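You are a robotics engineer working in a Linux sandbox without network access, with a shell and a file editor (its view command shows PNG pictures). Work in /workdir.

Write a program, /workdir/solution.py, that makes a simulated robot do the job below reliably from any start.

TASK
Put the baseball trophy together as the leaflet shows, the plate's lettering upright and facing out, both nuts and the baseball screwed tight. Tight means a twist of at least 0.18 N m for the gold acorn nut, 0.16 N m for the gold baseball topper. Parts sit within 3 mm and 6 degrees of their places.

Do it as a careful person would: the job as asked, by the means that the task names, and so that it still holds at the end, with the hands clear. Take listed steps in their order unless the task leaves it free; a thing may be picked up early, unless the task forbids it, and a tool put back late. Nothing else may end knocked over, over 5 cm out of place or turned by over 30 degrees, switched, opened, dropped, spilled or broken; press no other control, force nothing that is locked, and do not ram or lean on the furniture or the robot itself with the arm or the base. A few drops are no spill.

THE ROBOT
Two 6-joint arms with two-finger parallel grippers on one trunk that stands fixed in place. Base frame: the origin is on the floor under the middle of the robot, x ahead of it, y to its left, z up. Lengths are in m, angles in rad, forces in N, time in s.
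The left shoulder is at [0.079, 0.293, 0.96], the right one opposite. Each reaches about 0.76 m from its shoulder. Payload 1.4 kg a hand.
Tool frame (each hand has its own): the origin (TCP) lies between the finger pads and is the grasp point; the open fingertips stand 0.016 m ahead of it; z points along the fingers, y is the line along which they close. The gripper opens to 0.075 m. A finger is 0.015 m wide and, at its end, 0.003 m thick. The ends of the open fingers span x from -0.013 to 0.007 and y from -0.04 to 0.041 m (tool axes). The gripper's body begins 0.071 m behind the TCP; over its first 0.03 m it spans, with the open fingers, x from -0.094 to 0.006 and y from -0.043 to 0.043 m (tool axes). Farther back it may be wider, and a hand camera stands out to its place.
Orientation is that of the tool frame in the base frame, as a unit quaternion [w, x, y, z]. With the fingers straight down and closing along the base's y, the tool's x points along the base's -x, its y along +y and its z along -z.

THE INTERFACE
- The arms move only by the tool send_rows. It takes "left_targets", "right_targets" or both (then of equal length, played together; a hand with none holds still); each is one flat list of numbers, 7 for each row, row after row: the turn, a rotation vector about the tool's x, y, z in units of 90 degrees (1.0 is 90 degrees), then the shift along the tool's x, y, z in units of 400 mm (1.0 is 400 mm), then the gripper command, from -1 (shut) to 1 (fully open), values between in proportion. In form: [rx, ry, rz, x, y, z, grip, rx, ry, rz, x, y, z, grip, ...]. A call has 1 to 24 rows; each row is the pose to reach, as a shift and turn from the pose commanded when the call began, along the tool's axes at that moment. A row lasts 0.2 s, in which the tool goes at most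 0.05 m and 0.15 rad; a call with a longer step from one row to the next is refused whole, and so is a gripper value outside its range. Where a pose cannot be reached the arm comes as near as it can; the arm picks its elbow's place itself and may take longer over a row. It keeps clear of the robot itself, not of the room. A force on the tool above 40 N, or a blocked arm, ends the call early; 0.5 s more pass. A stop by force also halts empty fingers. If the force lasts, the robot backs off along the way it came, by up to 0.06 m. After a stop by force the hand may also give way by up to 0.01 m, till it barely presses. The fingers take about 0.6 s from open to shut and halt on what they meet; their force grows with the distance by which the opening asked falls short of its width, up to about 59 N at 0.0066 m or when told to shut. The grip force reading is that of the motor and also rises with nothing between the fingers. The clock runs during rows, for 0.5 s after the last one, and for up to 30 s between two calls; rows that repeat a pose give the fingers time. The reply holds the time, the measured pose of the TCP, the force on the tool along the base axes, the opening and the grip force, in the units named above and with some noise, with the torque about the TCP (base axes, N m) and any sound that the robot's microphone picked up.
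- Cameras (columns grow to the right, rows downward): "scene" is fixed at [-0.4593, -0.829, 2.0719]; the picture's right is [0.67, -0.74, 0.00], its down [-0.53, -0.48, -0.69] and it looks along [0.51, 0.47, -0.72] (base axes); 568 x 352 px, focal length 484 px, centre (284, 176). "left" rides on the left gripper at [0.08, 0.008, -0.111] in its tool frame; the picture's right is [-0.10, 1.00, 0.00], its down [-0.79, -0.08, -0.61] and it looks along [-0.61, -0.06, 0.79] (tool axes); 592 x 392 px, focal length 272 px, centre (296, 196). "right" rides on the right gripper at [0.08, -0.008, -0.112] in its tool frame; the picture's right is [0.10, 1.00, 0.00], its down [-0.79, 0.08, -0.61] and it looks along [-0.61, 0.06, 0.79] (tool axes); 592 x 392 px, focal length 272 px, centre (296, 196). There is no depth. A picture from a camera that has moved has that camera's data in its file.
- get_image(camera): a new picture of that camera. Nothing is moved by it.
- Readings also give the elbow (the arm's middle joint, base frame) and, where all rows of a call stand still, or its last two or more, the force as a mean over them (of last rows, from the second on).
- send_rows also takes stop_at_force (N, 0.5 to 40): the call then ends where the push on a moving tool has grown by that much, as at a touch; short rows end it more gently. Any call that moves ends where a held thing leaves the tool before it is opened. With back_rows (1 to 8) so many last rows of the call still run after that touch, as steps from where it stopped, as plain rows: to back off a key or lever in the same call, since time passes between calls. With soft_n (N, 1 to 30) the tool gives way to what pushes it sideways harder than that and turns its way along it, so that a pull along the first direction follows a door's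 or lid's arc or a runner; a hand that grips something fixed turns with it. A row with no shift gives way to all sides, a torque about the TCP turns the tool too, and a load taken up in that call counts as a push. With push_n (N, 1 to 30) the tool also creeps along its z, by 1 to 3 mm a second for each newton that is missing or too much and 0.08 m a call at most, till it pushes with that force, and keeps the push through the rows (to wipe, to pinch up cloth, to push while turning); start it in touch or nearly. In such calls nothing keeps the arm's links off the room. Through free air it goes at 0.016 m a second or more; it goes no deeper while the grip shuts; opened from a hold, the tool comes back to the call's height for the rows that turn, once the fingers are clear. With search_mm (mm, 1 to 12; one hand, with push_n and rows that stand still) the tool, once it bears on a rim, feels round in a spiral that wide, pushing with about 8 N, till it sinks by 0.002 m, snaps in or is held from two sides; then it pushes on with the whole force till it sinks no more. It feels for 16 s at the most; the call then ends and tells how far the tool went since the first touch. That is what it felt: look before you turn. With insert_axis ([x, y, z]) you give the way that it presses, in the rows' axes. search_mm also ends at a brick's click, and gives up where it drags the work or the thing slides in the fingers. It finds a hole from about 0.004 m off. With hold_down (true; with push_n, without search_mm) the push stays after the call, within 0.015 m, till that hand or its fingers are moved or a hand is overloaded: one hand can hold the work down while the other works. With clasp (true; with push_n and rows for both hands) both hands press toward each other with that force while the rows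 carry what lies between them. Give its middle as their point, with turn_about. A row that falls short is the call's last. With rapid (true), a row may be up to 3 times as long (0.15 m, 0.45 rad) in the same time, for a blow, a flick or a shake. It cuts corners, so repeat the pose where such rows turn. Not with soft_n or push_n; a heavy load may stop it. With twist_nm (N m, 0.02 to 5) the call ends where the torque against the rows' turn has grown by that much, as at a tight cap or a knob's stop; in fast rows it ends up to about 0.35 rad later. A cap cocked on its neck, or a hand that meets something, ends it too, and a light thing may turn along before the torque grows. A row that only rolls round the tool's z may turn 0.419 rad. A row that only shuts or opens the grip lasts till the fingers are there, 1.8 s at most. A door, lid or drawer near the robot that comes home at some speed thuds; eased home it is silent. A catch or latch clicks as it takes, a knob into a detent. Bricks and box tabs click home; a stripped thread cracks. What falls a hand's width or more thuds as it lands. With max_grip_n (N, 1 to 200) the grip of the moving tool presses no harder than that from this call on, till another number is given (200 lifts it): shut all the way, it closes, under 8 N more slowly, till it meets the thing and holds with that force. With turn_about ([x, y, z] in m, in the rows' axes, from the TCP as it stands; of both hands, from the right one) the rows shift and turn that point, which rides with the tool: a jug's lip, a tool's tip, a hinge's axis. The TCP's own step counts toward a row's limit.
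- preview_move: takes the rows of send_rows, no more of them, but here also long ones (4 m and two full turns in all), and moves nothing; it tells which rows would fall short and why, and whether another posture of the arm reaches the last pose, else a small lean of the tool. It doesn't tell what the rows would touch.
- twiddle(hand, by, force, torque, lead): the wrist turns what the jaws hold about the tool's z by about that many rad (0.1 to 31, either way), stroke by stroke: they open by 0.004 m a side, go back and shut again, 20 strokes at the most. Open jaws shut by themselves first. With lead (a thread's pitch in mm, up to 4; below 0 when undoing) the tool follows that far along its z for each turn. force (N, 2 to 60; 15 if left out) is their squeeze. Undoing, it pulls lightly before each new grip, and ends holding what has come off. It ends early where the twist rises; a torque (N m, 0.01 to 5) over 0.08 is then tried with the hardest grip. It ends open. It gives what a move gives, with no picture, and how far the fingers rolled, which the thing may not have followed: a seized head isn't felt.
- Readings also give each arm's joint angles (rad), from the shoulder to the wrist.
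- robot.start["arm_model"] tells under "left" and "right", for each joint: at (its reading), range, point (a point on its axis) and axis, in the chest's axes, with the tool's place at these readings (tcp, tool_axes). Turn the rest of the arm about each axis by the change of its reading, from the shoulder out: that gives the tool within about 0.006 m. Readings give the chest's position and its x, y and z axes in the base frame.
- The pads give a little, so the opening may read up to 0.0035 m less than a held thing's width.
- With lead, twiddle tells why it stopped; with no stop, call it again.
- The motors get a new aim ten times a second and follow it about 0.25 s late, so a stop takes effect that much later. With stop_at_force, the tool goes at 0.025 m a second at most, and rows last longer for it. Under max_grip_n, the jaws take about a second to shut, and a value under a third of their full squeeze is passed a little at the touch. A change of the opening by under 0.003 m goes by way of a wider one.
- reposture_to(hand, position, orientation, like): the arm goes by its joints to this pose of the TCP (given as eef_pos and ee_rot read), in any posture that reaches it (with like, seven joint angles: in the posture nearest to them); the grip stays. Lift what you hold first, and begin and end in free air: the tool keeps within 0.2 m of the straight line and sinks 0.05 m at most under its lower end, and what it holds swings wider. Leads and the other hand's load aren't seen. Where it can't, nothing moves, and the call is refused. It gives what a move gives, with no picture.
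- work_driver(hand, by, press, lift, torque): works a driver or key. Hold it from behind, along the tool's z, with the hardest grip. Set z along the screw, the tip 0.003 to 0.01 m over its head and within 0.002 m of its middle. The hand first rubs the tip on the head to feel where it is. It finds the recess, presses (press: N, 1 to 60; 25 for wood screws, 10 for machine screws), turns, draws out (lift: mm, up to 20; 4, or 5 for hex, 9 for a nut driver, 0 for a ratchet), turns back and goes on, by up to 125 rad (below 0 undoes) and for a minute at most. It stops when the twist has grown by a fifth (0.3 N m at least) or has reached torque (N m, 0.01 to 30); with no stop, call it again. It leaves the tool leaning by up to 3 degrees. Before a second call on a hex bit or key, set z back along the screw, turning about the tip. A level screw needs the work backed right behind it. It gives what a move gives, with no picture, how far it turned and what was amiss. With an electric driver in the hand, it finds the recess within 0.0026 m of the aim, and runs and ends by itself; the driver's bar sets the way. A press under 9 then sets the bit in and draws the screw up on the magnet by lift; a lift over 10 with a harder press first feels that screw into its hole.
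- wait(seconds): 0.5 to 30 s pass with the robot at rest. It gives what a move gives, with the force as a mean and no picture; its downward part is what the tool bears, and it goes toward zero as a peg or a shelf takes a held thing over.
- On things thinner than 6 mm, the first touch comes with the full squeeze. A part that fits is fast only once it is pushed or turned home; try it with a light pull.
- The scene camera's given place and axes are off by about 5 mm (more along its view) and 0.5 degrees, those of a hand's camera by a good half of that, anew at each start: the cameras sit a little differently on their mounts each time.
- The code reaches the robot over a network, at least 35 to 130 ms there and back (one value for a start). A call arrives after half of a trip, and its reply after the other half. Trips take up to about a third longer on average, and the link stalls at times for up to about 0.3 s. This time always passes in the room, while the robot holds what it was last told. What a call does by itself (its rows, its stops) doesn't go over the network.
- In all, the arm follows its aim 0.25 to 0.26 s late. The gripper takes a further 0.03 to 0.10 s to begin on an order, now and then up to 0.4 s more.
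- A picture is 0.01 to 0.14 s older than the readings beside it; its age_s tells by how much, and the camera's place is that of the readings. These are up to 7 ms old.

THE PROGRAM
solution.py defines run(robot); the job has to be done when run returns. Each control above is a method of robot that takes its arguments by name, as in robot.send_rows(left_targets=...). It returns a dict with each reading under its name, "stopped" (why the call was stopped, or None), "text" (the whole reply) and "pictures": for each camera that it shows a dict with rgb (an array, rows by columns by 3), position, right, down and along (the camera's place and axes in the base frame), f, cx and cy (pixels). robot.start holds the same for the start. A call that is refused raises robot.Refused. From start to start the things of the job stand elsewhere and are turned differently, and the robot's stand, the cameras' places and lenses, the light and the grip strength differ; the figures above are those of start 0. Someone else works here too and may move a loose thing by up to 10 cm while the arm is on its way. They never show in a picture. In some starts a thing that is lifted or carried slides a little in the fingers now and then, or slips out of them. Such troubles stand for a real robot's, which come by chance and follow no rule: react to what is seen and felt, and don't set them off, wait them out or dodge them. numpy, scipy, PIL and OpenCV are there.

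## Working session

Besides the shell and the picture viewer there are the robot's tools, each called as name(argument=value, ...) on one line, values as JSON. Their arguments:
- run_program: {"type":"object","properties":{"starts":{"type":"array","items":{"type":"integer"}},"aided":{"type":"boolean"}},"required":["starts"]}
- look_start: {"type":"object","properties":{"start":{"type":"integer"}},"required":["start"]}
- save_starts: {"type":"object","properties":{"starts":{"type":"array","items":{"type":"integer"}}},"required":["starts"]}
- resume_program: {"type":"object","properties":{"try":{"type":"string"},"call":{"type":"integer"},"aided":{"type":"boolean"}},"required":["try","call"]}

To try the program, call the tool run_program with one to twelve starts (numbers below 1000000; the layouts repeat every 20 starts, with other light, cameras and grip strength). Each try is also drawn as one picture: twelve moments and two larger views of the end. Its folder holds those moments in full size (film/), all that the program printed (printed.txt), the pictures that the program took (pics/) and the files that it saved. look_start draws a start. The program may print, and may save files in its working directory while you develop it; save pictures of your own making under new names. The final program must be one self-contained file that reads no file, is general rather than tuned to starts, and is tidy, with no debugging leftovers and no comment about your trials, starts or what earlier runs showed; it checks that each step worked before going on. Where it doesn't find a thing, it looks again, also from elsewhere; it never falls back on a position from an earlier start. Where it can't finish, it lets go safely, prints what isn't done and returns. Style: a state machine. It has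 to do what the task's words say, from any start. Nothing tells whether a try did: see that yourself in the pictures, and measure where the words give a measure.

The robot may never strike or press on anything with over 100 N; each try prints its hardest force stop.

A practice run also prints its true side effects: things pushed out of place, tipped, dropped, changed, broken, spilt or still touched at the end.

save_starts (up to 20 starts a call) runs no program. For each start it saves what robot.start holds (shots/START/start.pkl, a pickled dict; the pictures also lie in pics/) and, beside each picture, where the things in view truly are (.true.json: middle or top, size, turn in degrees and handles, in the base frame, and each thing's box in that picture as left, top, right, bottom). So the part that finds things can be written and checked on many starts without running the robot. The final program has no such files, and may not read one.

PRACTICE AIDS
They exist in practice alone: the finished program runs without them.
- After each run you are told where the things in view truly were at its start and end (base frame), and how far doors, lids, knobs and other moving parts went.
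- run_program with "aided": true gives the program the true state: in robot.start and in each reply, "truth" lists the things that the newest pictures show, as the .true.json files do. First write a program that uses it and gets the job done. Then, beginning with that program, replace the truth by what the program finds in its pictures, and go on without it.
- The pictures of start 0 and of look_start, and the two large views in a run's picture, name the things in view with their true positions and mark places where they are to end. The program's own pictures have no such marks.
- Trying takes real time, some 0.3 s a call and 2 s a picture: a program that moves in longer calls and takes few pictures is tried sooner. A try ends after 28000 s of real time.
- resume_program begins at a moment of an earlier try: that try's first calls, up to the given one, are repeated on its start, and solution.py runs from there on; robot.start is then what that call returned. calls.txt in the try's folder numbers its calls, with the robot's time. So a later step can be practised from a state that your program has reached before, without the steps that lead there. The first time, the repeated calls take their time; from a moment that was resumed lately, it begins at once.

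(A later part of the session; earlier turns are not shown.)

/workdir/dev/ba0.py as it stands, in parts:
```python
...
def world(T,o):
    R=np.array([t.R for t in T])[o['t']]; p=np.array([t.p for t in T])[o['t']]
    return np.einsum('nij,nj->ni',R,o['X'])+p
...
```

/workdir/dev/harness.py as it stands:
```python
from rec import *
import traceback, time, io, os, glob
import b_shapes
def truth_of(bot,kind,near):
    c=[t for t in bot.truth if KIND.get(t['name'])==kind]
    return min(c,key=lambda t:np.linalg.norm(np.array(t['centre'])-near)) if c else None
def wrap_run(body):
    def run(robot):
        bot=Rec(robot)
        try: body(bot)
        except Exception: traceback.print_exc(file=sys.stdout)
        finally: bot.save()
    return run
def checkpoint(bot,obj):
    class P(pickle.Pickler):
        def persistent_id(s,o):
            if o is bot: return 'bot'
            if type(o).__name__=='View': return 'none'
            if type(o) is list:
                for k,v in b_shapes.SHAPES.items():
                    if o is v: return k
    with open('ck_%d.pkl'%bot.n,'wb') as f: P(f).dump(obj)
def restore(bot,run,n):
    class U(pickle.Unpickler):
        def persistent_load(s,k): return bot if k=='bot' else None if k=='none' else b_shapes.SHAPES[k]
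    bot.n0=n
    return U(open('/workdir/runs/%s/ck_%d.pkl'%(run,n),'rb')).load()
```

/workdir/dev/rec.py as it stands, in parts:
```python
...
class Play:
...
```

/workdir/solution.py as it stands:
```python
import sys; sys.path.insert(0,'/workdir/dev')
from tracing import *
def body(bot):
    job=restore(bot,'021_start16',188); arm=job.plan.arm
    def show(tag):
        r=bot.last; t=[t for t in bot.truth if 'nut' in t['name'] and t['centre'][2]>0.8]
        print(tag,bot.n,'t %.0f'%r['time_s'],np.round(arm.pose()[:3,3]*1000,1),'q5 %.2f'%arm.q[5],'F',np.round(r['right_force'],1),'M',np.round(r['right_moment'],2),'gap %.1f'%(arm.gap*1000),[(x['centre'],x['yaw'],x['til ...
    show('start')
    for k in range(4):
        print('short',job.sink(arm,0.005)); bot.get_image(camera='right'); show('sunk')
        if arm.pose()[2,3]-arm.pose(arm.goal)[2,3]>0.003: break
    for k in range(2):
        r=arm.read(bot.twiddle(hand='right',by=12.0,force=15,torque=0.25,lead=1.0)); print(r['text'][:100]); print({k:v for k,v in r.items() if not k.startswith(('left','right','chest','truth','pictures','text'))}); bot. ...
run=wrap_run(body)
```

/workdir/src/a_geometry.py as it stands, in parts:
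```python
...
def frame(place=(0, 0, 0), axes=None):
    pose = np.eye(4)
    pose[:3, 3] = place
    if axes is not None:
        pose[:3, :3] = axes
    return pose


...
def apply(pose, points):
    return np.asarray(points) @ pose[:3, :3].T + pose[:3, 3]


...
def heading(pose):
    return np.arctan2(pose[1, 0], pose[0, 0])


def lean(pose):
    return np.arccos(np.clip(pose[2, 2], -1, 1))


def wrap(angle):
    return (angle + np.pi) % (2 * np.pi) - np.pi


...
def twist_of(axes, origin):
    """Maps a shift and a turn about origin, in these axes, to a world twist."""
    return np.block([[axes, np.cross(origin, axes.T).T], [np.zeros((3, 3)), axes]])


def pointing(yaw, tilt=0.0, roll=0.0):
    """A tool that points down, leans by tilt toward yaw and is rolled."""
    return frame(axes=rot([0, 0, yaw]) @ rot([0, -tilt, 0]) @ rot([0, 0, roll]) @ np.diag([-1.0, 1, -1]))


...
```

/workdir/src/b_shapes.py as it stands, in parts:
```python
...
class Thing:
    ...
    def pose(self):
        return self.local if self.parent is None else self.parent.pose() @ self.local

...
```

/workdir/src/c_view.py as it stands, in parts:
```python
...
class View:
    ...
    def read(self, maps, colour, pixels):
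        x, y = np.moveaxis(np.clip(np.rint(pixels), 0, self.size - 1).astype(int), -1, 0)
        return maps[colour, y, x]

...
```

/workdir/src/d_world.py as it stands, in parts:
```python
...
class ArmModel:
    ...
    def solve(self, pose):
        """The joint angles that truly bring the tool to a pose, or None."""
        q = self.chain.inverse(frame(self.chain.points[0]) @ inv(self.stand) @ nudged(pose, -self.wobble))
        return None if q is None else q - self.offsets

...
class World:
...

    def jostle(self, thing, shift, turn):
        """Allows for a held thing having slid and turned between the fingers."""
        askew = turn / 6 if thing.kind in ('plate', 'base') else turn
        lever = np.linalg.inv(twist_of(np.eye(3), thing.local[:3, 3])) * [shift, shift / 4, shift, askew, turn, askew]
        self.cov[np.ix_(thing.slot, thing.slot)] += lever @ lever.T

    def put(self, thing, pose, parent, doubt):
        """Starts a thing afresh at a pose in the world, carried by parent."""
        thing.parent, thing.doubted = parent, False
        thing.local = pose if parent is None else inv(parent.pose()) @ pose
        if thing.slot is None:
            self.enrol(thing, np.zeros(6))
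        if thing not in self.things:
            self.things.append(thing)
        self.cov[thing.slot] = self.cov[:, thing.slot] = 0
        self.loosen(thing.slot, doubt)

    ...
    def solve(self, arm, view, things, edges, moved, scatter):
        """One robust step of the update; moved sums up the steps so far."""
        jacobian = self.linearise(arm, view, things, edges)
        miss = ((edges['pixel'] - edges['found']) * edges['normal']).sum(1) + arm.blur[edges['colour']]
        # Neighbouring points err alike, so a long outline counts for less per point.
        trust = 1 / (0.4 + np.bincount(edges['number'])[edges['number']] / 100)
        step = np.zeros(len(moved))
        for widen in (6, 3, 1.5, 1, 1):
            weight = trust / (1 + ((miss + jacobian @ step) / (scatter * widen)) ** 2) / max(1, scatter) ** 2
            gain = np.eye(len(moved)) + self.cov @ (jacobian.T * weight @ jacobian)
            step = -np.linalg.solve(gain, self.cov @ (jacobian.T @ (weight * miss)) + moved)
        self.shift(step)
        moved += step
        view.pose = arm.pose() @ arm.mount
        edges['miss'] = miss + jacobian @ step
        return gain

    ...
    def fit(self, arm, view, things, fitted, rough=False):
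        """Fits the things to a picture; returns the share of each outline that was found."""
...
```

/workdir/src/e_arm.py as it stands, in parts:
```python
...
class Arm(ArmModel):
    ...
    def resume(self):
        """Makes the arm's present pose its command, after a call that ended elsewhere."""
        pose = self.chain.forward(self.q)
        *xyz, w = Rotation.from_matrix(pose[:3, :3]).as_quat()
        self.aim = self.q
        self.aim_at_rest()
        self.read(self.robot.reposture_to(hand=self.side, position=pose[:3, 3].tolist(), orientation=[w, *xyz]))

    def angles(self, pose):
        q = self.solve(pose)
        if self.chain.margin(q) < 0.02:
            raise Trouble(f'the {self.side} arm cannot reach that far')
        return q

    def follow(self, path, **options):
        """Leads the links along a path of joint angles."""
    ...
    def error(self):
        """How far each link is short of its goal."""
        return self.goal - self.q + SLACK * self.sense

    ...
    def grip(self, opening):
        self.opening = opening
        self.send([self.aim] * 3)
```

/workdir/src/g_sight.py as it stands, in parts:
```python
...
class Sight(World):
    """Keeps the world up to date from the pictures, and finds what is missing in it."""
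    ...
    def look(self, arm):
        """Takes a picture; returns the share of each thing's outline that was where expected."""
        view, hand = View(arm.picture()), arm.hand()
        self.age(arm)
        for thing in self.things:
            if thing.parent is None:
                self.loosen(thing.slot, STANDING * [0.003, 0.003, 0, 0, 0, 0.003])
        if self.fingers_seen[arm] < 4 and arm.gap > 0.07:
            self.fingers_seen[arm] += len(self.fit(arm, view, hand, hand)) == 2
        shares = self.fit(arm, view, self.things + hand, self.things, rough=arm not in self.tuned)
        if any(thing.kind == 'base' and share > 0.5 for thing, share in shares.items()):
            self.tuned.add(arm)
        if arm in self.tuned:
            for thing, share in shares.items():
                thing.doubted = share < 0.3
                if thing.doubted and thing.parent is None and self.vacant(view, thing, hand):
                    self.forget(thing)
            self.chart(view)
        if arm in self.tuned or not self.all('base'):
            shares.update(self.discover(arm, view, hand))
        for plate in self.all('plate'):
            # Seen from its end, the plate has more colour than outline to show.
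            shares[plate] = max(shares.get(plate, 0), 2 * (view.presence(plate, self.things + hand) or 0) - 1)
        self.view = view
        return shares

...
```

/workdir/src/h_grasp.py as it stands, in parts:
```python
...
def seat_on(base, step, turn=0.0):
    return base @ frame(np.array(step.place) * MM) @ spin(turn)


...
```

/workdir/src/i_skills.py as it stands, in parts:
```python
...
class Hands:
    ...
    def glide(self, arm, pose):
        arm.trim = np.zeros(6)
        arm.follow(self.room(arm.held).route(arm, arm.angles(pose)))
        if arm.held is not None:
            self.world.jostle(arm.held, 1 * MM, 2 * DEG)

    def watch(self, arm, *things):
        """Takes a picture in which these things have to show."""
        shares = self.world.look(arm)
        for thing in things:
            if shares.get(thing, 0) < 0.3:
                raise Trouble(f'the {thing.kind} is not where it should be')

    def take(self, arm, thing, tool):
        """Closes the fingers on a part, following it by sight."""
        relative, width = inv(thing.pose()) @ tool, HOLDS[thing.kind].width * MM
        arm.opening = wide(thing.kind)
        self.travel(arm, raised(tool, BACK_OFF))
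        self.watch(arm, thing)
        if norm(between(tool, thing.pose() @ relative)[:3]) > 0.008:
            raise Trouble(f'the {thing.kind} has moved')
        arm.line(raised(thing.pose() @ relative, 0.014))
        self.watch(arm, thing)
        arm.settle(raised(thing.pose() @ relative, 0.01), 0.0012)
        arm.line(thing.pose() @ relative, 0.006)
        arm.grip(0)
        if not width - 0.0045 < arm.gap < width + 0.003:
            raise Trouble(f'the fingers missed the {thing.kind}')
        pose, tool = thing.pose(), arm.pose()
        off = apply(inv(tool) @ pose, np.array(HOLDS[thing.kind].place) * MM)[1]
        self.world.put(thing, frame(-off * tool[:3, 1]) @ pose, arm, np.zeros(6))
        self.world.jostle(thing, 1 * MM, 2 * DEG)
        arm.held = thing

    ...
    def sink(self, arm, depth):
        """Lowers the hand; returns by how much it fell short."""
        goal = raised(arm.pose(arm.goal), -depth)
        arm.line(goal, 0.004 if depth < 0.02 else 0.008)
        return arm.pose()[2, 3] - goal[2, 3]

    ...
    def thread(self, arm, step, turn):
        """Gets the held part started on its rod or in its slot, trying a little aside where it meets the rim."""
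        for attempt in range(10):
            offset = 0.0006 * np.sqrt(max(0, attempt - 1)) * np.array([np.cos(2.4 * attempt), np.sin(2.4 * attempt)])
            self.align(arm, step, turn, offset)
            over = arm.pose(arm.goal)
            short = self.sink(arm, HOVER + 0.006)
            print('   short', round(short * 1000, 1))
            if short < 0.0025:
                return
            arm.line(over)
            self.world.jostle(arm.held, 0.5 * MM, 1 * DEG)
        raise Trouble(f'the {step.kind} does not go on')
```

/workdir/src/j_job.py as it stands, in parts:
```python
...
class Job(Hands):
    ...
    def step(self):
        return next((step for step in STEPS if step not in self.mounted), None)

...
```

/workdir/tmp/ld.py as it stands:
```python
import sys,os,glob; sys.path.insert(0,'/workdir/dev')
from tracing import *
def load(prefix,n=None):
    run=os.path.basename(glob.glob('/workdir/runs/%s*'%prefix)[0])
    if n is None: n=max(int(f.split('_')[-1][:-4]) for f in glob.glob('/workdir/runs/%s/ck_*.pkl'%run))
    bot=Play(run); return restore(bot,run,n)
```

resume_program(try="021_start16", call=188, aided=true)

```text
start 16: the program ran to its end; ended at 346 s after 2 calls; force stops 0; side effects: tr nut2 is still touched; picture: runs/022_start16/film.png
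truly, at the start (base frame, m): lettered plate middle [0.286, -0.038, 0.744], turned -67.0 degrees; gold foot ring middle [0.383, 0.056, 0.728], turned 62.0 degrees; red column middle [0.5, -0.027, 0.762], turned 62.0 degrees; gold foot ring middle [0.46, -0.351, 0.728], turned 31.0 degrees; red column middle [0.331, -0.389, 0.762], turned -89.0 degrees; marble top slab middle [0.412, -0.507, 0.733], turned -95.0 degrees; gold acorn nut middle [0.554, 0.052, 0.74], turned 52.0 degrees; gold acorn nut middle [0.302, -0.296, 0.74], turned -144.0 degrees; gold baseball topper middle [0.498, 0.228, 0.763], turned -95.0 degrees; slotted block middle [0.286, -0.038, 0.726], turned -67.0 degrees; marble trophy base middle [0.433, -0.162, 0.796], turned -93.0 degrees; leaflet middle [0.713, -0.184, 0.853], turned -95.0 degrees
truly, at the end (base frame, m): lettered plate middle [0.339, -0.201, 0.766], turned -84.0 degrees; gold foot ring middle [0.386, -0.259, 0.752], turned 83.0 degrees; red column middle [0.385, -0.259, 0.802], turned 140.0 degrees; gold foot ring middle [0.373, -0.136, 0.752], turned 37.0 degrees; red column middle [0.374, -0.135, 0.802], turned -68.0 degrees; marble top slab middle [0.379, -0.197, 0.858], turned -84.0 degrees; gold acorn nut middle [0.554, 0.052, 0.74], turned 52.0 degrees; gold acorn nut middle [0.376, -0.135, 0.891], turned -64.0 degrees; gold baseball topper middle [0.498, 0.228, 0.763], turned -95.0 degrees; marble trophy base middle [0.37, -0.199, 0.796], turned -84.0 degrees; slotted block middle [0.285, -0.037, 0.726], turned -67.0 degrees; folded grey jeans middle [0.48, 0.607, 0.76], turned -92.0 degrees; leaflet middle [0.713, -0.184, 0.853], turned -95.0 degrees; folded grey jeans middle [0.488, 0.608, 0.733], turned -95.0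 degrees
start 188 t 345 [ 374.8 -136.6  892.4] q5 0.33 F [-1.1 -0.8  0. ] M [-0.02 -0.01 -0.06] gap 25.4 [([0.375, -0.136, 0.894], -64.0, 3)]
short 0.0008539413730865864
Traceback (most recent call last):
  File "/workdir/dev/harness.py", line 10, in run
    try: body(bot)
         ~~~~^^^^^
  File "solution.py", line 10, in body
    print('short',job.sink(arm,0.005)); bot.get_image(camera='right'); show('sunk')
                                                                       ~~~~^^^^^^^^
  File "solution.py", line 7, in show
    print(tag,bot.n,'t %.0f'%r['time_s'],np.round(arm.pose()[:3,3]*1000,1),'q5 %.2f'%arm.q[5],'F',np.round(r['right_force'],1),'M',np.round(r['right_moment'],2),'gap %.1f'%(arm.gap*1000),[(x['centre'],x['yaw'],x['tilt']) for x in t])
                             ~^^^^^^^^^^
KeyError: 'time_s'
```

```bash
cd /workdir; python3 - <<'E'
s=open('solution.py').read()
s=s.replace("r=bot.last;","r=bot.last; bot.get_image(camera='right');").replace(" bot.get_image(camera='right'); show("," show(").replace("    show('start')\n","")
open('solution.py','w').write(s)
E
cat solution.py | grep -n get_image
```

```text
6:        r=bot.last; bot.get_image(camera='right'); t=[t for t in bot.truth if 'nut' in t['name'] and t['centre'][2]>0.8]
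```

resume_program(try="021_start16", call=188, aided=true)

```text
start 16: the program ran to its end; ended at 443 s after 12 calls; force stops 0; side effects: none; picture: runs/023_start16/film.png
truly, at the start (base frame, m): lettered plate middle [0.286, -0.038, 0.744], turned -67.0 degrees; gold foot ring middle [0.383, 0.056, 0.728], turned 62.0 degrees; red column middle [0.5, -0.027, 0.762], turned 62.0 degrees; gold foot ring middle [0.46, -0.351, 0.728], turned 31.0 degrees; red column middle [0.331, -0.389, 0.762], turned -89.0 degrees; marble top slab middle [0.412, -0.507, 0.733], turned -95.0 degrees; gold acorn nut middle [0.554, 0.052, 0.74], turned 52.0 degrees; gold acorn nut middle [0.302, -0.296, 0.74], turned -144.0 degrees; gold baseball topper middle [0.498, 0.228, 0.763], turned -95.0 degrees; slotted block middle [0.286, -0.038, 0.726], turned -67.0 degrees; marble trophy base middle [0.433, -0.162, 0.796], turned -93.0 degrees; leaflet middle [0.713, -0.184, 0.853], turned -95.0 degrees
truly, at the end (base frame, m): lettered plate middle [0.339, -0.201, 0.766], turned -84.0 degrees; gold foot ring middle [0.386, -0.259, 0.752], turned 83.0 degrees; red column middle [0.385, -0.259, 0.802], turned 140.0 degrees; gold foot ring middle [0.373, -0.136, 0.752], turned 37.0 degrees; red column middle [0.374, -0.135, 0.802], turned -69.0 degrees; marble top slab middle [0.379, -0.197, 0.858], turned -85.0 degrees; gold acorn nut middle [0.373, -0.136, 0.883], turned -139.0 degrees; gold baseball topper middle [0.498, 0.228, 0.763], turned -95.0 degrees; marble trophy base middle [0.37, -0.199, 0.796], turned -84.0 degrees; slotted block middle [0.285, -0.037, 0.726], turned -67.0 degrees; folded grey jeans middle [0.48, 0.607, 0.76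], turned -92.0 degrees; leaflet middle [0.713, -0.184, 0.853], turned -95.0 degrees; folded grey jeans middle [0.488, 0.608, 0.733], turned -95.0 degrees
short 0.0009593314083398141
sunk 190 t 346 [ 375.7 -135.4  889.3] q5 0.33 F [0.4 0.5 1.5] M [-0.07  0.   -0.02] gap 25.6 [([0.376, -0.135, 0.891], -64.0, 2)]
short 0.00011698303637264207
sunk 192 t 347 [ 374.1 -136.2  883.5] q5 0.33 F [-2.6 -1.3  0.5] M [-0.03 -0.01 -0.03] gap 25.6 [([0.374, -0.136, 0.885], -64.0, 3)]
short 0.0027437770775740056
sunk 194 t 349 [ 373.9 -135.5  881.1] q5 0.32 F [-0.5 -0.5  2.8] M [ 0.34 -0.33 -0.04] gap 25.6 [([0.373, -0.136, 0.883], -64.0, 0)]
short 0.007541227211649404
sunk 196 t 350 [ 373.8 -135.3  880.9] q5 0.33 F [ 1.9 -0.2  6.8] M [ 0.24 -0.14 -0.03] gap 25.6 [([0.373, -0.136, 0.883], -64.0, 0)]
  ! 197 twiddle the arm has no room for the strokes {'fingers rolled': 1.1, 'strokes': 4}
time_s: 377.5
left_eef_pos: [0.2616, 0.5284, 1.0039]
left_ee_rot: [0.079, -0.401, 0.911, 0.051]
left
{'stopped': 'the arm has no room for the strokes', 'time_s': 377.5, 'fingers rolled': 1.1, 'strokes': 4}
twiddled 198 t 378 [ 374.7 -134.3  875.4] q5 1.68 F [ 2.2  0.5 -0.5] M [ 0.07 -0.2   0.08] gap 26.1 [([0.373, -0.136, 0.883], -125.0, 0)]
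  ! 199 twiddle None {'fingers rolled': 0.297, 'strokes': 3}
time_s: 442.5
left_eef_pos: [0.2616, 0.5285, 1.0041]
left_ee_rot: [0.079, -0.401, 0.911, 0.051]
left
{'stopped': None, 'time_s': 442.5, 'fingers rolled': 0.297, 'strokes': 3}
twiddled 200 t 442 [ 376.  -133.3  869.9] q5 2.04 F [ 0.8 -0.1  0.3] M [-0.05 -0.03  0.06] gap 74.6 [([0.373, -0.136, 0.883], -139.0, 0)]
```

```bash
cd /workdir; cat > tmp/t20.py <<'E'
from ld import *
bot=Play('023_start16')
for k,(n,a,r) in enumerate(bot.log):
    if n=='twiddle': print('\n'.join(l for l in r['text'].split('\n') if not l.startswith(('left','chest')))[:900]); print()
job=load('021'); print(job.plan.arm.chain.range)
E
cd tmp; python3 t20.py; cd ..; ls runs/023_start16/film runs/023_start16/pics
```

```text
time_s: 377.5
right_eef_pos: [0.3729, -0.134, 0.8755]
right_ee_rot: [-0.019, 0.612, 0.79, -0.027]
right_force: [2.2, 0.5, -0.5]
right_moment: [0.07, -0.2, 0.08]
right_finger_gap: 0.0261
right_gripper_force: 16.6
right_joint angles: [0.363, 0.41, 0.0, 1.751, 1.045, 1.567, 1.679]
right_elbow: [0.1767, -0.2562, 1.2023]
fingers rolled: 1.1
strokes: 4
stopped: the arm has no room for the strokes

time_s: 442.5
right_eef_pos: [0.3742, -0.1329, 0.8695]
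right_ee_rot: [-0.01, 0.739, 0.673, -0.024]
right_force: [0.8, -0.1, 0.3]
right_mean force: [-0.08, -0.54, 0.63]
right_moment: [-0.05, -0.03, 0.06]
right_finger_gap: 0.0746
right_gripper_force: 0.2
right_joint angles: [0.379, 0.361, 0.0, 1.843, 0.99, 1.569, 2.042]
right_elbow: [0.1667, -0.2602, 1.2065]
fingers rolled: 0.297
strokes: 3

[[-2.58  3.02]
 [-1.54  2.06]
 [ 0.03  3.05]
 [-1.54  1.54]
 [ 0.03  3.11]
 [-2.06  2.06]]
runs/023_start16/film:
00_345s.png
01_345s.png
02_378s.png
03_378s.png
04_378s.png
05_378s.png
06_443s.png
07_443s.png
08_443s.png
09_443s.png
10_443s.png
11_443s.png

runs/023_start16/pics:
230_right.json
230_right.png
232_right.json
232_right.png
234_right.json
234_right.png
236_right.json
236_right.png
238_right.json
238_right.png
241_right.json
241_right.png
244_right.json
244_right.png
```

```bash
cd /workdir; cat > solution.py <<'E'
import sys; sys.path.insert(0,'/workdir/dev')
from tracing import *
def body(bot):
    job=restore(bot,'021_start16',188); arm=job.plan.arm; base=job.world.one('base'); step=job.step()
    def show(tag):
        r=bot.last; bot.get_image(camera='right'); t=[t for t in bot.truth if ('nut' in t['name'] and t['centre'][2]>0.8) or 'base' in t['name']]
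        print(tag,bot.n,'t %.0f'%r['time_s'],np.round(arm.pose()[:3,3]*1000,1),'q5 %.2f lag %.3f'%(arm.q[5],arm.error()[5]),'F',np.round(r['right_force'],1),'M',np.round(r['right_moment'],2),'gap %.1f'%(arm.gap*1000),[(x['centre'],x['yaw']) for x in t])
    job.sink(arm,0.015); show('sunk')
    axis=seat_on(base.pose(),step)[:3,3]; z=arm.pose()[2,3]-0.002
    def at(roll):
        p=np.r_[axis[:2],z]; t=frame(p)@pointing(np.arctan2(*(p[:2]-arm.chain.shoulder)[::-1]),0,-roll)
        return t
    print([arm.solve(at(r))[5] for r in (-1.5,0,1.5)])
    def roll_of(q): 
        return -wrap(heading(arm.pose(q))-heading(at(0)))
    def sweep(to,**o):
        a=roll_of(arm.goal); arm.follow([arm.angles(at(r)) for r in np.linspace(a,to,int(abs(to-a)/0.1)+2)[1:]],**o)
    try:
      for k in range(8):
        sweep(1.5,twist_nm=0.2); show('turned')
        arm.grip(0.038); sweep(-1.5); z-=0.0005; arm.grip(0)
        if k==0: show('regrip')
    except Trouble as e: print(e); show('stop')
run=wrap_run(body)
E
```

```text
(no output)
```

resume_program(try="021_start16", call=188, aided=true)

```text
start 16: the program ran to its end; ended at 503 s after 58 calls; force stops 0; side effects: tr nut2 is still touched; picture: runs/024_start16/film.png
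truly, at the start (base frame, m): lettered plate middle [0.286, -0.038, 0.744], turned -67.0 degrees; gold foot ring middle [0.383, 0.056, 0.728], turned 62.0 degrees; red column middle [0.5, -0.027, 0.762], turned 62.0 degrees; gold foot ring middle [0.46, -0.351, 0.728], turned 31.0 degrees; red column middle [0.331, -0.389, 0.762], turned -89.0 degrees; marble top slab middle [0.412, -0.507, 0.733], turned -95.0 degrees; gold acorn nut middle [0.554, 0.052, 0.74], turned 52.0 degrees; gold acorn nut middle [0.302, -0.296, 0.74], turned -144.0 degrees; gold baseball topper middle [0.498, 0.228, 0.763], turned -95.0 degrees; slotted block middle [0.286, -0.038, 0.726], turned -67.0 degrees; marble trophy base middle [0.433, -0.162, 0.796], turned -93.0 degrees; leaflet middle [0.713, -0.184, 0.853], turned -95.0 degrees
truly, at the end (base frame, m): lettered plate middle [0.34, -0.201, 0.766], turned -84.0 degrees; gold foot ring middle [0.386, -0.259, 0.752], turned 83.0 degrees; red column middle [0.385, -0.259, 0.802], turned 140.0 degrees; gold foot ring middle [0.373, -0.136, 0.752], turned 37.0 degrees; red column middle [0.374, -0.135, 0.802], turned -68.0 degrees; marble top slab middle [0.38, -0.197, 0.858], turned -85.0 degrees; gold acorn nut middle [0.554, 0.052, 0.74], turned 52.0 degrees; gold acorn nut middle [0.373, -0.136, 0.879], turned 111.0 degrees; gold baseball topper middle [0.498, 0.228, 0.763], turned -95.0 degrees; marble trophy base middle [0.37, -0.199, 0.796], turned -84.0 degrees; slotted block middle [0.285, -0.037, 0.726], turned -67.0 degrees; folded grey jeans middle [0.48, 0.607, 0.76], turned -92.0 degrees; leaflet middle [0.713, -0.184, 0.853], turned -95.0 degrees; folded grey jeans middle [0.488, 0.608, 0.733], turned -95.0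 degrees
sunk 190 t 346 [ 373.9 -135.5  881.4] q5 0.33 lag 0.005 F [1.  0.1 4.3] M [ 0.27 -0.2  -0.04] gap 25.6 [([0.373, -0.136, 0.883], -63.0), ([0.498, 0.228, 0.763], -95.0), ([0.37, -0.199, 0.796], -84.0)]
[np.float64(-1.3886714542938103), np.float64(-0.0073888657251843), np.float64(1.3730413306541263)]
turned 192 t 352 [ 374.5 -135.3  880.7] q5 1.37 lag 0.003 F [3.  2.1 0.3] M [ 0.13 -0.01  0.07] gap 25.4 [([0.373, -0.136, 0.883], -129.0), ([0.498, 0.228, 0.763], -95.0), ([0.37, -0.199, 0.796], -84.0)]
regrip 197 t 362 [ 375.4 -136.3  880.7] q5 -1.39 lag -0.001 F [ 2.1  1.4 -0.8] M [ 0.03 -0.23 -0.04] gap 25.7 [([0.373, -0.136, 0.883], -129.0), ([0.498, 0.228, 0.763], -95.0), ([0.37, -0.199, 0.796], -84.0)]
turned 200 t 372 [ 374.5 -135.5  880. ] q5 1.37 lag 0.006 F [1.5 1.7 0.5] M [ 0.13 -0.23  0.04] gap 25.7 [([0.373, -0.136, 0.882], 60.0), ([0.498, 0.228, 0.763], -95.0), ([0.37, -0.199, 0.796], -84.0)]
turned 207 t 392 [ 375.3 -136.5  879.3] q5 1.36 lag 0.012 F [ 2.3  2.1 -0.5] M [ 0.18 -0.27  0.03] gap 25.5 [([0.373, -0.136, 0.882], -111.0), ([0.498, 0.228, 0.763], -95.0), ([0.37, -0.199, 0.796], -84.0)]
turned 214 t 412 [ 375.5 -136.2  879.1] q5 1.36 lag 0.015 F [1.9 1.3 1. ] M [ 0.22 -0.27  0.02] gap 25.1 [([0.374, -0.136, 0.881], 78.0), ([0.498, 0.228, 0.763], -95.0), ([0.37, -0.199, 0.796], -84.0)]
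turned 221 t 432 [ 375.2 -135.8  878.5] q5 1.36 lag 0.012 F [ 2.1  2.9 -0.1] M [ 0.2  -0.29  0.06] gap 25.3 [([0.374, -0.136, 0.881], -94.0), ([0.498, 0.228, 0.763], -95.0), ([0.37, -0.199, 0.796], -84.0)]
turned 228 t 453 [ 374.4 -135.7  877.2] q5 1.36 lag 0.013 F [-0.1  1.2  0.6] M [ 0.18 -0.17  0.06] gap 25.7 [([0.373, -0.136, 0.88], 94.0), ([0.498, 0.228, 0.763], -95.0), ([0.37, -0.199, 0.796], -84.0)]
turned 235 t 473 [ 375.5 -136.2  877.1] q5 1.36 lag 0.015 F [1.9 0.6 1.1] M [ 0.21 -0.27  0.07] gap 25.5 [([0.374, -0.136, 0.88], -76.0), ([0.498, 0.228, 0.763], -95.0), ([0.37, -0.198, 0.796], -84.0)]
turned 242 t 492 [ 375.6 -136.4  876.7] q5 1.37 lag 0.005 F [ 2.1  0.9 -0.3] M [ 0.24 -0.28  0.05] gap 25.5 [([0.374, -0.136, 0.879], 111.0), ([0.498, 0.228, 0.763], -95.0), ([0.37, -0.199, 0.796], -84.0)]
```

```bash
cd /workdir; python3 - <<'E'
s=open('solution.py').read()
s=s.replace("    job.sink(arm,0.015); show('sunk')\n","    arm.read(bot.start); arm.resume(); bot.n0=246\n").replace("z=arm.pose()[2,3]-0.002","z=arm.pose()[2,3]")
s=s[:s.index("    try:\n      for k")]+'''    try:
      for k in range(8):
        sweep(1.5,twist_nm=0.12); show('turned')
        arm.grip(0.038); sweep(-1.5); z-=0.0005; arm.grip(0)
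    except Trouble as e: print(e); print(bot.log[-2][2]['text'].split('right_force')[1][:400]); show('stop')
    checkpoint(bot,job)
    for k in range(14):
        if roll_of(arm.goal)>1.8: break
        sweep(roll_of(arm.goal)+0.02); show('tighten')
        if bot.log[-2][2]['right_moment'][2]>0.42: break
run=wrap_run(body)
'''
s=s.replace("or 'base' in t['name']","or 'trophy base' in t['name']")
open('solution.py','w').write(s)
E
tail -2 runs/024_start16/calls.txt
```

```text
245 501.4 s send_rows
246 502.9 s send_rows
```

resume_program(try="024_start16", call=246, aided=true)

```text
start 16: the program ran to its end; ended at 634 s after 67 calls; force stops 0; side effects: tr nut2 is still touched; picture: runs/025_start16/film.png
truly, at the start (base frame, m): lettered plate middle [0.286, -0.038, 0.744], turned -67.0 degrees; gold foot ring middle [0.383, 0.056, 0.728], turned 62.0 degrees; red column middle [0.5, -0.027, 0.762], turned 62.0 degrees; gold foot ring middle [0.46, -0.351, 0.728], turned 31.0 degrees; red column middle [0.331, -0.389, 0.762], turned -89.0 degrees; marble top slab middle [0.412, -0.507, 0.733], turned -95.0 degrees; gold acorn nut middle [0.554, 0.052, 0.74], turned 52.0 degrees; gold acorn nut middle [0.302, -0.296, 0.74], turned -144.0 degrees; gold baseball topper middle [0.498, 0.228, 0.763], turned -95.0 degrees; slotted block middle [0.286, -0.038, 0.726], turned -67.0 degrees; marble trophy base middle [0.433, -0.162, 0.796], turned -93.0 degrees; leaflet middle [0.713, -0.184, 0.853], turned -95.0 degrees
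truly, at the end (base frame, m): lettered plate middle [0.34, -0.201, 0.766], turned -84.0 degrees; gold foot ring middle [0.386, -0.259, 0.752], turned 83.0 degrees; red column middle [0.385, -0.258, 0.802], turned 140.0 degrees; gold foot ring middle [0.373, -0.135, 0.752], turned 37.0 degrees; red column middle [0.374, -0.135, 0.802], turned -69.0 degrees; marble top slab middle [0.379, -0.197, 0.858], turned -85.0 degrees; gold acorn nut middle [0.374, -0.135, 0.877], turned -71.0 degrees; gold baseball topper middle [0.498, 0.228, 0.763], turned -95.0 degrees; marble trophy base middle [0.37, -0.198, 0.796], turned -84.0 degrees; slotted block middle [0.285, -0.037, 0.726], turned -67.0 degrees; folded grey jeans middle [0.48, 0.607, 0.76], turned -92.0 degrees; leaflet middle [0.713, -0.184, 0.853], turned -95.0 degrees; folded grey jeans middle [0.488, 0.608, 0.733], turned -95.0 degrees
77], -59.0), ([0.37, -0.198, 0.796], -84.0)]
tighten 287 t 618 [ 375.9 -134.7  873.8] q5 -0.88 lag 0.008 F [-0.8 -0.5  0.5] M [ 0.15 -0.25  0.07] gap 25.5 [([0.374, -0.135, 0.877], -59.0), ([0.37, -0.198, 0.796], -84.0)]
tighten 289 t 620 [ 375.3 -133.6  873.7] q5 -0.86 lag 0.010 F [-2.8 -1.9  0.2] M [ 0.18 -0.27  0.14] gap 25.5 [([0.374, -0.135, 0.877], -60.0), ([0.37, -0.198, 0.796], -84.0)]
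tighten 291 t 621 [ 375.4 -133.8  873.7] q5 -0.84 lag 0.009 F [-2.6 -2.2  0.6] M [ 0.16 -0.25  0.17] gap 25.5 [([0.374, -0.135, 0.877], -61.0), ([0.37, -0.198, 0.796], -84.0)]
tighten 293 t 622 [ 375.6 -134.5  873.7] q5 -0.83 lag 0.015 F [-4.7 -1.7  0. ] M [ 0.11 -0.34  0.13] gap 25.5 [([0.374, -0.135, 0.877], -62.0), ([0.37, -0.198, 0.796], -84.0)]
tighten 295 t 623 [ 375.5 -134.4  873.7] q5 -0.81 lag 0.010 F [-4.5 -1.1  0.2] M [ 0.15 -0.31  0.17] gap 25.5 [([0.374, -0.135, 0.877], -63.0), ([0.37, -0.198, 0.796], -84.0)]
tighten 297 t 624 [ 375.7 -134.   873.7] q5 -0.79 lag 0.010 F [-1.7  0.1 -0.9] M [ 0.06 -0.29  0.15] gap 25.5 [([0.374, -0.135, 0.877], -64.0), ([0.37, -0.198, 0.796], -84.0)]
tighten 299 t 625 [ 375.2 -134.2  873.6] q5 -0.77 lag 0.011 F [-5.  -2.9 -0.5] M [ 0.19 -0.28  0.16] gap 25.5 [([0.374, -0.135, 0.877], -65.0), ([0.37, -0.198, 0.796], -84.0)]
tighten 301 t 626 [ 375.4 -134.1  873.6] q5 -0.75 lag 0.013 F [-2.4 -0.1  0. ] M [ 0.13 -0.23  0.16] gap 25.5 [([0.374, -0.135, 0.877], -66.0), ([0.37, -0.198, 0.796], -84.0)]
tighten 303 t 628 [ 375.4 -134.1  873.7] q5 -0.74 lag 0.018 F [-2.  -1.1 -1.2] M [0.01 0.19 0.18] gap 25.5 [([0.374, -0.135, 0.877], -67.0), ([0.37, -0.198, 0.796], -84.0)]
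tighten 305 t 629 [ 375.4 -134.1  873.6] q5 -0.72 lag 0.019 F [-1.4 -1.   1.2] M [-0.01  0.24  0.15] gap 25.5 [([0.374, -0.135, 0.877], -68.0), ([0.37, -0.198, 0.796], -84.0)]
tighten 307 t 630 [ 375.3 -134.3  873.7] q5 -0.70 lag 0.012 F [-3.7 -2.6  0.4] M [ 0.11 -0.13  0.2 ] gap 25.3 [([0.374, -0.135, 0.877], -69.0), ([0.37, -0.198, 0.796], -84.0)]
tighten 309 t 631 [ 375.6 -134.3  873.6] q5 -0.69 lag 0.022 F [-2.3 -1.2  0.2] M [0.01 0.11 0.21] gap 25.3 [([0.374, -0.135, 0.877], -69.0), ([0.37, -0.198, 0.796], -84.0)]
tighten 311 t 632 [ 375.5 -134.3  873.7] q5 -0.67 lag 0.022 F [-2.4 -0.7 -0.5] M [-0.02  0.21  0.22] gap 25.3 [([0.374, -0.135, 0.877], -70.0), ([0.37, -0.198, 0.796], -84.0)]
tighten 313 t 634 [ 375.5 -134.2  873.7] q5 -0.65 lag 0.022 F [-3.1 -1.6  0.9] M [0.02 0.15 0.19] gap 25.3 [([0.374, -0.135, 0.877], -71.0), ([0.37, -0.198, 0.796], -84.0)]
```

```bash
cd /workdir; head -22 runs/025_start16/printed.txt | cut -c1-190
```

```text
[np.float64(-1.388527404961246), np.float64(-0.007281892970656988), np.float64(1.3731315709047698)]
turned 250 t 514 [ 374.7 -135.7  875.6] q5 1.36 lag 0.010 F [-1.2  0.1  0.4] M [ 0.32 -0.3   0.05] gap 25.8 [([0.374, -0.136, 0.879], -61.0), ([0.37, -0.199, 0.796], -84.0)]
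turned 257 t 536 [ 375.5 -136.6  874.6] q5 1.36 lag 0.012 F [ 0.1  0.5 -0.3] M [ 0.28 -0.31  0.04] gap 25.6 [([0.374, -0.136, 0.878], 128.0), ([0.37, -0.198, 0.796], -84.0)]
turned 264 t 559 [ 375.5 -136.6  875.2] q5 1.37 lag 0.007 F [-0.9  1.5  0. ] M [ 0.08 -0.23  0.01] gap 25.5 [([0.374, -0.136, 0.878], -44.0), ([0.37, -0.198, 0.796], -84.0)]
turned 271 t 581 [ 375.9 -136.3  874.2] q5 1.37 lag 0.006 F [-1.3  0.4 -0.1] M [ 0.24 -0.29  0.07] gap 25.5 [([0.374, -0.136, 0.877], 143.0), ([0.37, -0.198, 0.796], -84.0)]
turned 278 t 603 [ 376.1 -136.7  873. ] q5 1.36 lag 0.011 F [ 1.8  1.  -0.1] M [ 0.27 -0.31  0.05] gap 25.6 [([0.374, -0.135, 0.877], -28.0), ([0.37, -0.198, 0.796], -84.0)]
  ! 283 send_rows stopped in row 8 (right hand): the torque grew by the amount asked; the commanded pose is now the measured one {}
the right arm was held up
: [2.6, 3.9, 0.6]
right_moment: [-0.22, -0.38, -0.15]
right_finger_gap: 0.0255
right_gripper_force: 60.1
right_joint angles: [0.565, 0.506, 0.0, 1.611, 1.049, 1.55, -0.888]
right_elbow: [0.185, -0.222, 1.19]
right joints allow a turn about the tool's z of: [3.142, -1.047]
chest position: [-0.0002, -0.0001, 0.9599]
chest axes: [[1.0, 0.0, 0.0001], [0.0, 1.0, -0.0001], [-0.0001, 0.0001, 1.0]]
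stoppe
stop 285 t 617 [ 375.4 -132.9  873.5] q5 -0.89 lag -0.004 F [-1.9 -1.  -0.9] M [ 0.06 -0.31  0.05] gap 25.5 [([0.374, -0.135, 0.877], -59.0), ([0.37, -0.198, 0.796], -84.0)]
tighten 287 t 618 [ 375.9 -134.7  873.8] q5 -0.88 lag 0.008 F [-0.8 -0.5  0.5] M [ 0.15 -0.25  0.07] gap 25.5 [([0.374, -0.135, 0.877], -59.0), ([0.37, -0.198, 0.796], -84.0)]
tighten 289 t 620 [ 375.3 -133.6  873.7] q5 -0.86 lag 0.010 F [-2.8 -1.9  0.2] M [ 0.18 -0.27  0.14] gap 25.5 [([0.374, -0.135, 0.877], -60.0), ([0.37, -0.198, 0.796], -84.0)]
tighten 291 t 621 [ 375.4 -133.8  873.7] q5 -0.84 lag 0.009 F [-2.6 -2.2  0.6] M [ 0.16 -0.25  0.17] gap 25.5 [([0.374, -0.135, 0.877], -61.0), ([0.37, -0.198, 0.796], -84.0)]
```

```bash
cd /workdir; python3 - <<'E'
s=open('solution.py').read()
s=s.replace("job=restore(bot,'021_start16',188)","job=restore(bot,'025_start16',285)").replace("    arm.read(bot.start); arm.resume(); bot.n0=246\n","").replace("    print([arm.solve(at(r))[5] for r in (-1.5,0,1.5)])\n","")
s=s[:s.index("    try:\n      for k")]+'''    for k in range(24):
        sweep(roll_of(arm.goal)+0.06); r=bot.last; lag=arm.error()[5]; bot.get_image(camera='right'); t=[t for t in bot.truth if ('nut' in t['name'] and t['centre'][2]>0.8) or 'trophy base' in t['name']]
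        print('%.0f'%np.degrees(roll_of(arm.q)),[int(x['yaw']) for x in t],r['right_moment'][2],r.get('right_mean force')[:2],'%.3f'%lag,r.get('sound',''))
        if r['right_moment'][2]>1.1: break
run=wrap_run(body)
'''
open('solution.py','w').write(s)
E
ls runs/025_start16/ck*
```

```text
runs/025_start16/ck_285.pkl
```

resume_program(try="025_start16", call=285, aided=true)

```text
start 16: the program ran to its end; ended at 618 s after 2 calls; force stops 0; side effects: tr nut2 is still touched; picture: runs/026_start16/film.png
truly, at the start (base frame, m): lettered plate middle [0.286, -0.038, 0.744], turned -67.0 degrees; gold foot ring middle [0.383, 0.056, 0.728], turned 62.0 degrees; red column middle [0.5, -0.027, 0.762], turned 62.0 degrees; gold foot ring middle [0.46, -0.351, 0.728], turned 31.0 degrees; red column middle [0.331, -0.389, 0.762], turned -89.0 degrees; marble top slab middle [0.412, -0.507, 0.733], turned -95.0 degrees; gold acorn nut middle [0.554, 0.052, 0.74], turned 52.0 degrees; gold acorn nut middle [0.302, -0.296, 0.74], turned -144.0 degrees; gold baseball topper middle [0.498, 0.228, 0.763], turned -95.0 degrees; slotted block middle [0.286, -0.038, 0.726], turned -67.0 degrees; marble trophy base middle [0.433, -0.162, 0.796], turned -93.0 degrees; leaflet middle [0.713, -0.184, 0.853], turned -95.0 degrees
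truly, at the end (base frame, m): lettered plate middle [0.34, -0.201, 0.766], turned -84.0 degrees; gold foot ring middle [0.386, -0.259, 0.752], turned 83.0 degrees; red column middle [0.385, -0.258, 0.803], turned 140.0 degrees; gold foot ring middle [0.373, -0.135, 0.752], turned 37.0 degrees; red column middle [0.374, -0.135, 0.803], turned -69.0 degrees; marble top slab middle [0.38, -0.197, 0.858], turned -85.0 degrees; gold acorn nut middle [0.554, 0.052, 0.74], turned 52.0 degrees; gold acorn nut middle [0.374, -0.135, 0.877], turned -61.0 degrees; gold baseball topper middle [0.498, 0.228, 0.763], turned -95.0 degrees; marble trophy base middle [0.37, -0.198, 0.796], turned -84.0 degrees; slotted block middle [0.285, -0.037, 0.726], turned -67.0 degrees; folded grey jeans middle [0.48, 0.607, 0.76], turned -92.0 degrees; leaflet middle [0.713, -0.184, 0.853], turned -95.0 degrees; folded grey jeans middle [0.488, 0.608, 0.733], turned -95.0 degrees
Traceback (most recent call last):
  File "/workdir/dev/harness.py", line 10, in run
    try: body(bot)
         ~~~~^^^^^
  File "solution.py", line 18, in body
    print('%.0f'%np.degrees(roll_of(arm.q)),[int(x['yaw']) for x in t],r['right_moment'][2],r.get('right_mean force')[:2],'%.3f'%lag,r.get('sound',''))
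                                                                                            ~~~~~~~~~~~~~~~~~~~~~~~~~^^^^
TypeError: 'NoneType' object is not subscriptable
```

```bash
cd /workdir; sed -i "s/r.get('right_mean force')\[:2\]/r['right_force'][:2]/" solution.py; cat > tmp/dry.py <<'E'
E
python3 -m py_compile solution.py
```

```text
(no output)
```

resume_program(try="025_start16", call=285, aided=true)

```text
start 16: the program ran to its end; ended at 644 s after 48 calls; force stops 0; side effects: tr nut2 is still touched; picture: runs/027_start16/film.png
truly, at the start (base frame, m): lettered plate middle [0.286, -0.038, 0.744], turned -67.0 degrees; gold foot ring middle [0.383, 0.056, 0.728], turned 62.0 degrees; red column middle [0.5, -0.027, 0.762], turned 62.0 degrees; gold foot ring middle [0.46, -0.351, 0.728], turned 31.0 degrees; red column middle [0.331, -0.389, 0.762], turned -89.0 degrees; marble top slab middle [0.412, -0.507, 0.733], turned -95.0 degrees; gold acorn nut middle [0.554, 0.052, 0.74], turned 52.0 degrees; gold acorn nut middle [0.302, -0.296, 0.74], turned -144.0 degrees; gold baseball topper middle [0.498, 0.228, 0.763], turned -95.0 degrees; slotted block middle [0.286, -0.038, 0.726], turned -67.0 degrees; marble trophy base middle [0.433, -0.162, 0.796], turned -93.0 degrees; leaflet middle [0.713, -0.184, 0.853], turned -95.0 degrees
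truly, at the end (base frame, m): lettered plate middle [0.341, -0.2, 0.766], turned -87.0 degrees; gold foot ring middle [0.384, -0.26, 0.752], turned 80.0 degrees; red column middle [0.383, -0.259, 0.802], turned 137.0 degrees; gold foot ring middle [0.377, -0.136, 0.752], turned 34.0 degrees; red column middle [0.378, -0.136, 0.802], turned -71.0 degrees; marble top slab middle [0.381, -0.197, 0.858], turned -88.0 degrees; gold acorn nut middle [0.554, 0.052, 0.74], turned 52.0 degrees; gold acorn nut middle [0.378, -0.136, 0.877], turned -115.0 degrees; gold baseball topper middle [0.498, 0.228, 0.763], turned -95.0 degrees; marble trophy base middle [0.371, -0.198, 0.796], turned -87.0 degrees; slotted block middle [0.285, -0.037, 0.726], turned -67.0 degrees; folded grey jeans middle [0.48, 0.607, 0.76], turned -92.0 degrees; leaflet middle [0.713, -0.184, 0.853], turned -95.0 degrees; folded grey jeans middle [0.488, 0.608, 0.733], turned -95.0 degrees
-53 [-61, -84] 0.13 [-4.7, -1.3] 0.011 
-49 [-64, -84] 0.13 [-5.9, -1.9] 0.007 
-46 [-67, -84] 0.15 [-3.6, -1.7] 0.009 
-43 [-70, -84] 0.18 [-4.8, -0.5] 0.015 
-40 [-73, -84] 0.22 [-4.6, -2.1] 0.016 
-36 [-77, -84] 0.26 [-4.3, -1.1] 0.019 
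-33 [-80, -84] 0.28 [-4.4, -0.9] 0.027 
-30 [-82, -84] 0.23 [-3.8, -1.8] 0.022 
-26 [-83, -84] 0.28 [-4.5, -0.5] 0.024 
-24 [-85, -84] 0.36 [-3.8, -0.3] 0.038 
-20 [-87, -84] 0.39 [-1.6, -0.1] 0.035 
-17 [-90, -84] 0.47 [-6.5, -1.2] 0.039 
-14 [-93, -84] 0.47 [-1.9, 0.8] 0.046 
-11 [-95, -84] 0.49 [-3.6, -0.6] 0.051 
-8 [-98, -84] 0.59 [-2.9, -1.0] 0.059 
-5 [-101, -84] 0.61 [-2.9, 0.9] 0.066 
-2 [-104, -84] 0.69 [-3.7, -0.3] 0.067 
1 [-106, -84] 0.73 [-4.3, -1.1] 0.073 
4 [-108, -85] 0.81 [-2.0, 0.0] 0.080 
7 [-111, -85] 0.84 [2.5, 2.9] 0.089 
11 [-113, -86] 0.88 [3.2, 3.7] 0.086 
15 [-114, -86] 0.74 [2.7, 2.6] 0.074 
19 [-114, -87] 0.66 [4.2, 2.4] 0.070 
23 [-115, -87] 0.57 [1.9, 0.4] 0.065
```

```bash
cd /workdir; cat > tmp/held.py <<'E'
from ld import *
import tracing
run=os.path.basename(glob.glob('/workdir/runs/%s*'%sys.argv[1])[0])
os.chdir('/workdir/tmp/ov'); G={}; exec(open('/workdir/runs/%s/solution.py'%run).read(),G)
bot=Play(run); out=[]
def centre(T):
    p=apply(T.pose(),CORNERS[T.kind]); return (p.min(0)+p.max(0))/2
def instrument(bot,moves=True,looks=True):
    f=Sight.look
    def g(W,arm):
        before=arm.held and (centre(arm.held),lean(arm.held.pose()))
        r=f(W,arm)
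        if arm.held:
            T=arm.held; t=truth_of(bot,T.kind,centre(T)); B=W.one('base'); b=truth_of(bot,'base',centre(B))
            off=np.zeros(3) if b is None else centre(B)-b['centre']
            if t: out.append('%d %-6s err %s tilt %.1f true %d share %.2f local %s'%(bot.n,T.kind,np.round((centre(T)-t['centre']-off*[1,1,0])*1000,1),lean(T.pose())/DEG,t['tilt'],r.get(T,-1),np.round(T.local[:3,3]*1000,1)))
        return r
    Sight.look=g
tracing.instrument=instrument
try: G['body'](bot)
except End as e: pass
print('\n'.join(out))
E
cd tmp; python3 held.py 020 | tail -17
```

```text
55 plate  err [ 0.1 -1.1  1.2] tilt 0.5 true 1 share 0.81 local [13.9  0.1 33.6]
59 plate  err [ 0.4 -1.8  1.1] tilt 0.4 true 1 share 0.86 local [13.9  0.1 33.6]
75 ring   err [ 1.5 -0.8 -0.5] tilt 0.4 true 0 share 0.91 local [-1.9 -0.  15.9]
77 ring   err [-1.  -0.3 -0.5] tilt 0.3 true 1 share 0.91 local [-2.2  0.1 16.2]
80 ring   err [ 0.2 -0.4 -0.9] tilt 0.3 true 1 share 0.91 local [-2.2  0.1 16.3]
95 ring   err [-1.2 -0.2 -1. ] tilt 0.4 true 0 share 0.82 local [-1.7 -0.1 16.5]
98 ring   err [ 0.6 -0.7 -1.1] tilt 0.5 true 0 share 0.95 local [-1.4 -0.  16.3]
102 ring   err [ 0.4 -0.4 -0.4] tilt 0.6 true 1 share 0.95 local [-1.4 -0.  16.3]
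117 column err [ 1.  -1.7  0.6] tilt 0.5 true 0 share 0.98 local [-0.8 -0.2 59.9]
119 column err [-1.1 -0.8  4.3] tilt 1.8 true 1 share 0.66 local [ 0.3 -0.1 60.6]
123 column err [-1.5 -0.3  4. ] tilt 0.1 true 1 share 0.69 local [ 0.2 -0.1 60.9]
139 column err [-0.3  0.1 -1.1] tilt 0.6 true 0 share 1.00 local [-1.3  0.1 60.9]
142 column err [-0.9 -0.6 -0.2] tilt 1.4 true 1 share 1.00 local [-1.2 -0.1 62.2]
145 column err [-0.4 -0.4  0.7] tilt 0.2 true 1 share 0.98 local [-1.2 -0.1 62.4]
159 slab   err [ 1.   0.7 -0.6] tilt 1.0 true 1 share 0.77 local [-0.9  0.1 28.5]
162 slab   err [ 0.1 -0.7 -1.4] tilt 0.9 true 0 share 0.98 local [-1.3  0.1 33.3]
166 slab   err [-0.  -0.1 -0.8] tilt 0.4 true 1 share 0.98 local [-1.4  0.1 33.5]
```

```bash
cd /workdir; cp -r src bak/src_1; python3 - <<'E'
p='src/d_world.py'; s=open(p).read()
old=s[s.index("    def jostle("):s.index("    def put(")]
s=s.replace(old,'''    def jostle(self, thing, shift, turn, sag=0.0):
        """Allows for a held thing having shifted and turned between the fingers, and slid down by sag."""
        askew = turn / 6 if thing.kind in ('plate', 'base') else turn
        lever = np.linalg.inv(twist_of(np.eye(3), thing.local[:3, 3])) * [shift, shift / 3, shift, askew, turn, askew]
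        lever = np.c_[lever, np.r_[thing.parent.pose()[2, :3] * sag, 0, 0, 0]]
        self.cov[np.ix_(thing.slot, thing.slot)] += lever @ lever.T

''')
s=s.replace("""        trust = 1 / (0.4 + np.bincount(edges['number'])[edges['number']] / 100)
""","""        trust = 1 / (0.4 + np.bincount(edges['number'])[edges['number']] / 100)
        # So do the pictures of a held part, which all show it from one side.
        trust *= np.array([0.3 if thing.parent is arm and thing.kind in ROUND else 1 for thing in things])[edges['thing']]
""")
open(p,'w').write(s)
p='src/g_sight.py'; s=open(p).read()
s=s.replace("""        if any(thing.kind == 'base' and share""","""        if shares.get(arm.held, 1) < 0.55:
            self.jostle(arm.held, 3 * MM, 6 * DEG)
            shares.update(self.fit(arm, view, self.things + hand, [arm.held]))
        if any(thing.kind == 'base' and share""")
open(p,'w').write(s)
p='src/i_skills.py'; s=open(p).read()
s=s.replace("""        if arm.held is not None:
            self.world.jostle(arm.held, 1 * MM, 2 * DEG)

""","\n")
s=s.replace("""        shares = self.world.look(arm)
""","""        if arm.held:
            self.world.jostle(arm.held, 0.1 * MM, 0.2 * DEG, sag=3 * MM)
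        shares = self.world.look(arm)
""")
s=s.replace("""        self.world.jostle(thing, 1 * MM, 2 * DEG)
        arm.held = thing""","""        self.world.jostle(thing, 0.5 * MM, 0.4 * DEG)
        arm.held = thing""")
s=s.replace("self.world.jostle(arm.held, 0.5 * MM, 1 * DEG)","self.world.jostle(arm.held, 0.3 * MM, 0.5 * DEG)")
open(p,'w').write(s)
E
cd tmp; python3 held.py 020 | tail -17;  python3 held.py 021 | tail -3
```

```text
55 plate  err [ 0.1 -1.1  1.2] tilt 0.5 true 1 share 0.81 local [13.9  0.1 33.6]
59 plate  err [ 0.4 -1.8  1.1] tilt 0.4 true 1 share 0.86 local [13.9  0.1 33.6]
75 ring   err [ 1.4 -0.8 -0.4] tilt 0.1 true 0 share 0.91 local [-1.8 -0.  15.9]
77 ring   err [-1.2 -0.4 -0.2] tilt 0.6 true 1 share 0.91 local [-1.9  0.  15.9]
80 ring   err [-0.1 -0.5 -0.6] tilt 0.6 true 1 share 0.91 local [-1.9  0.  16. ]
95 ring   err [-1.8  0.  -0.5] tilt 0.3 true 0 share 0.79 local [-1.2  0.  16.1]
98 ring   err [ 0.5 -0.6 -1. ] tilt 0.5 true 0 share 0.95 local [-1.2  0.  16.3]
102 ring   err [ 0.4 -0.4 -0.4] tilt 0.9 true 1 share 0.95 local [-1.2 -0.  16.2]
182 nut    err [ 0.3 -1.5  1.3] tilt 0.7 true 1 share 0.92 local [-1.5  0.  17.6]
185 nut    err [-1.5 -0.8  1.1] tilt 1.2 true 2 share 0.70 local [-1.4  0.1 17.5]
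```

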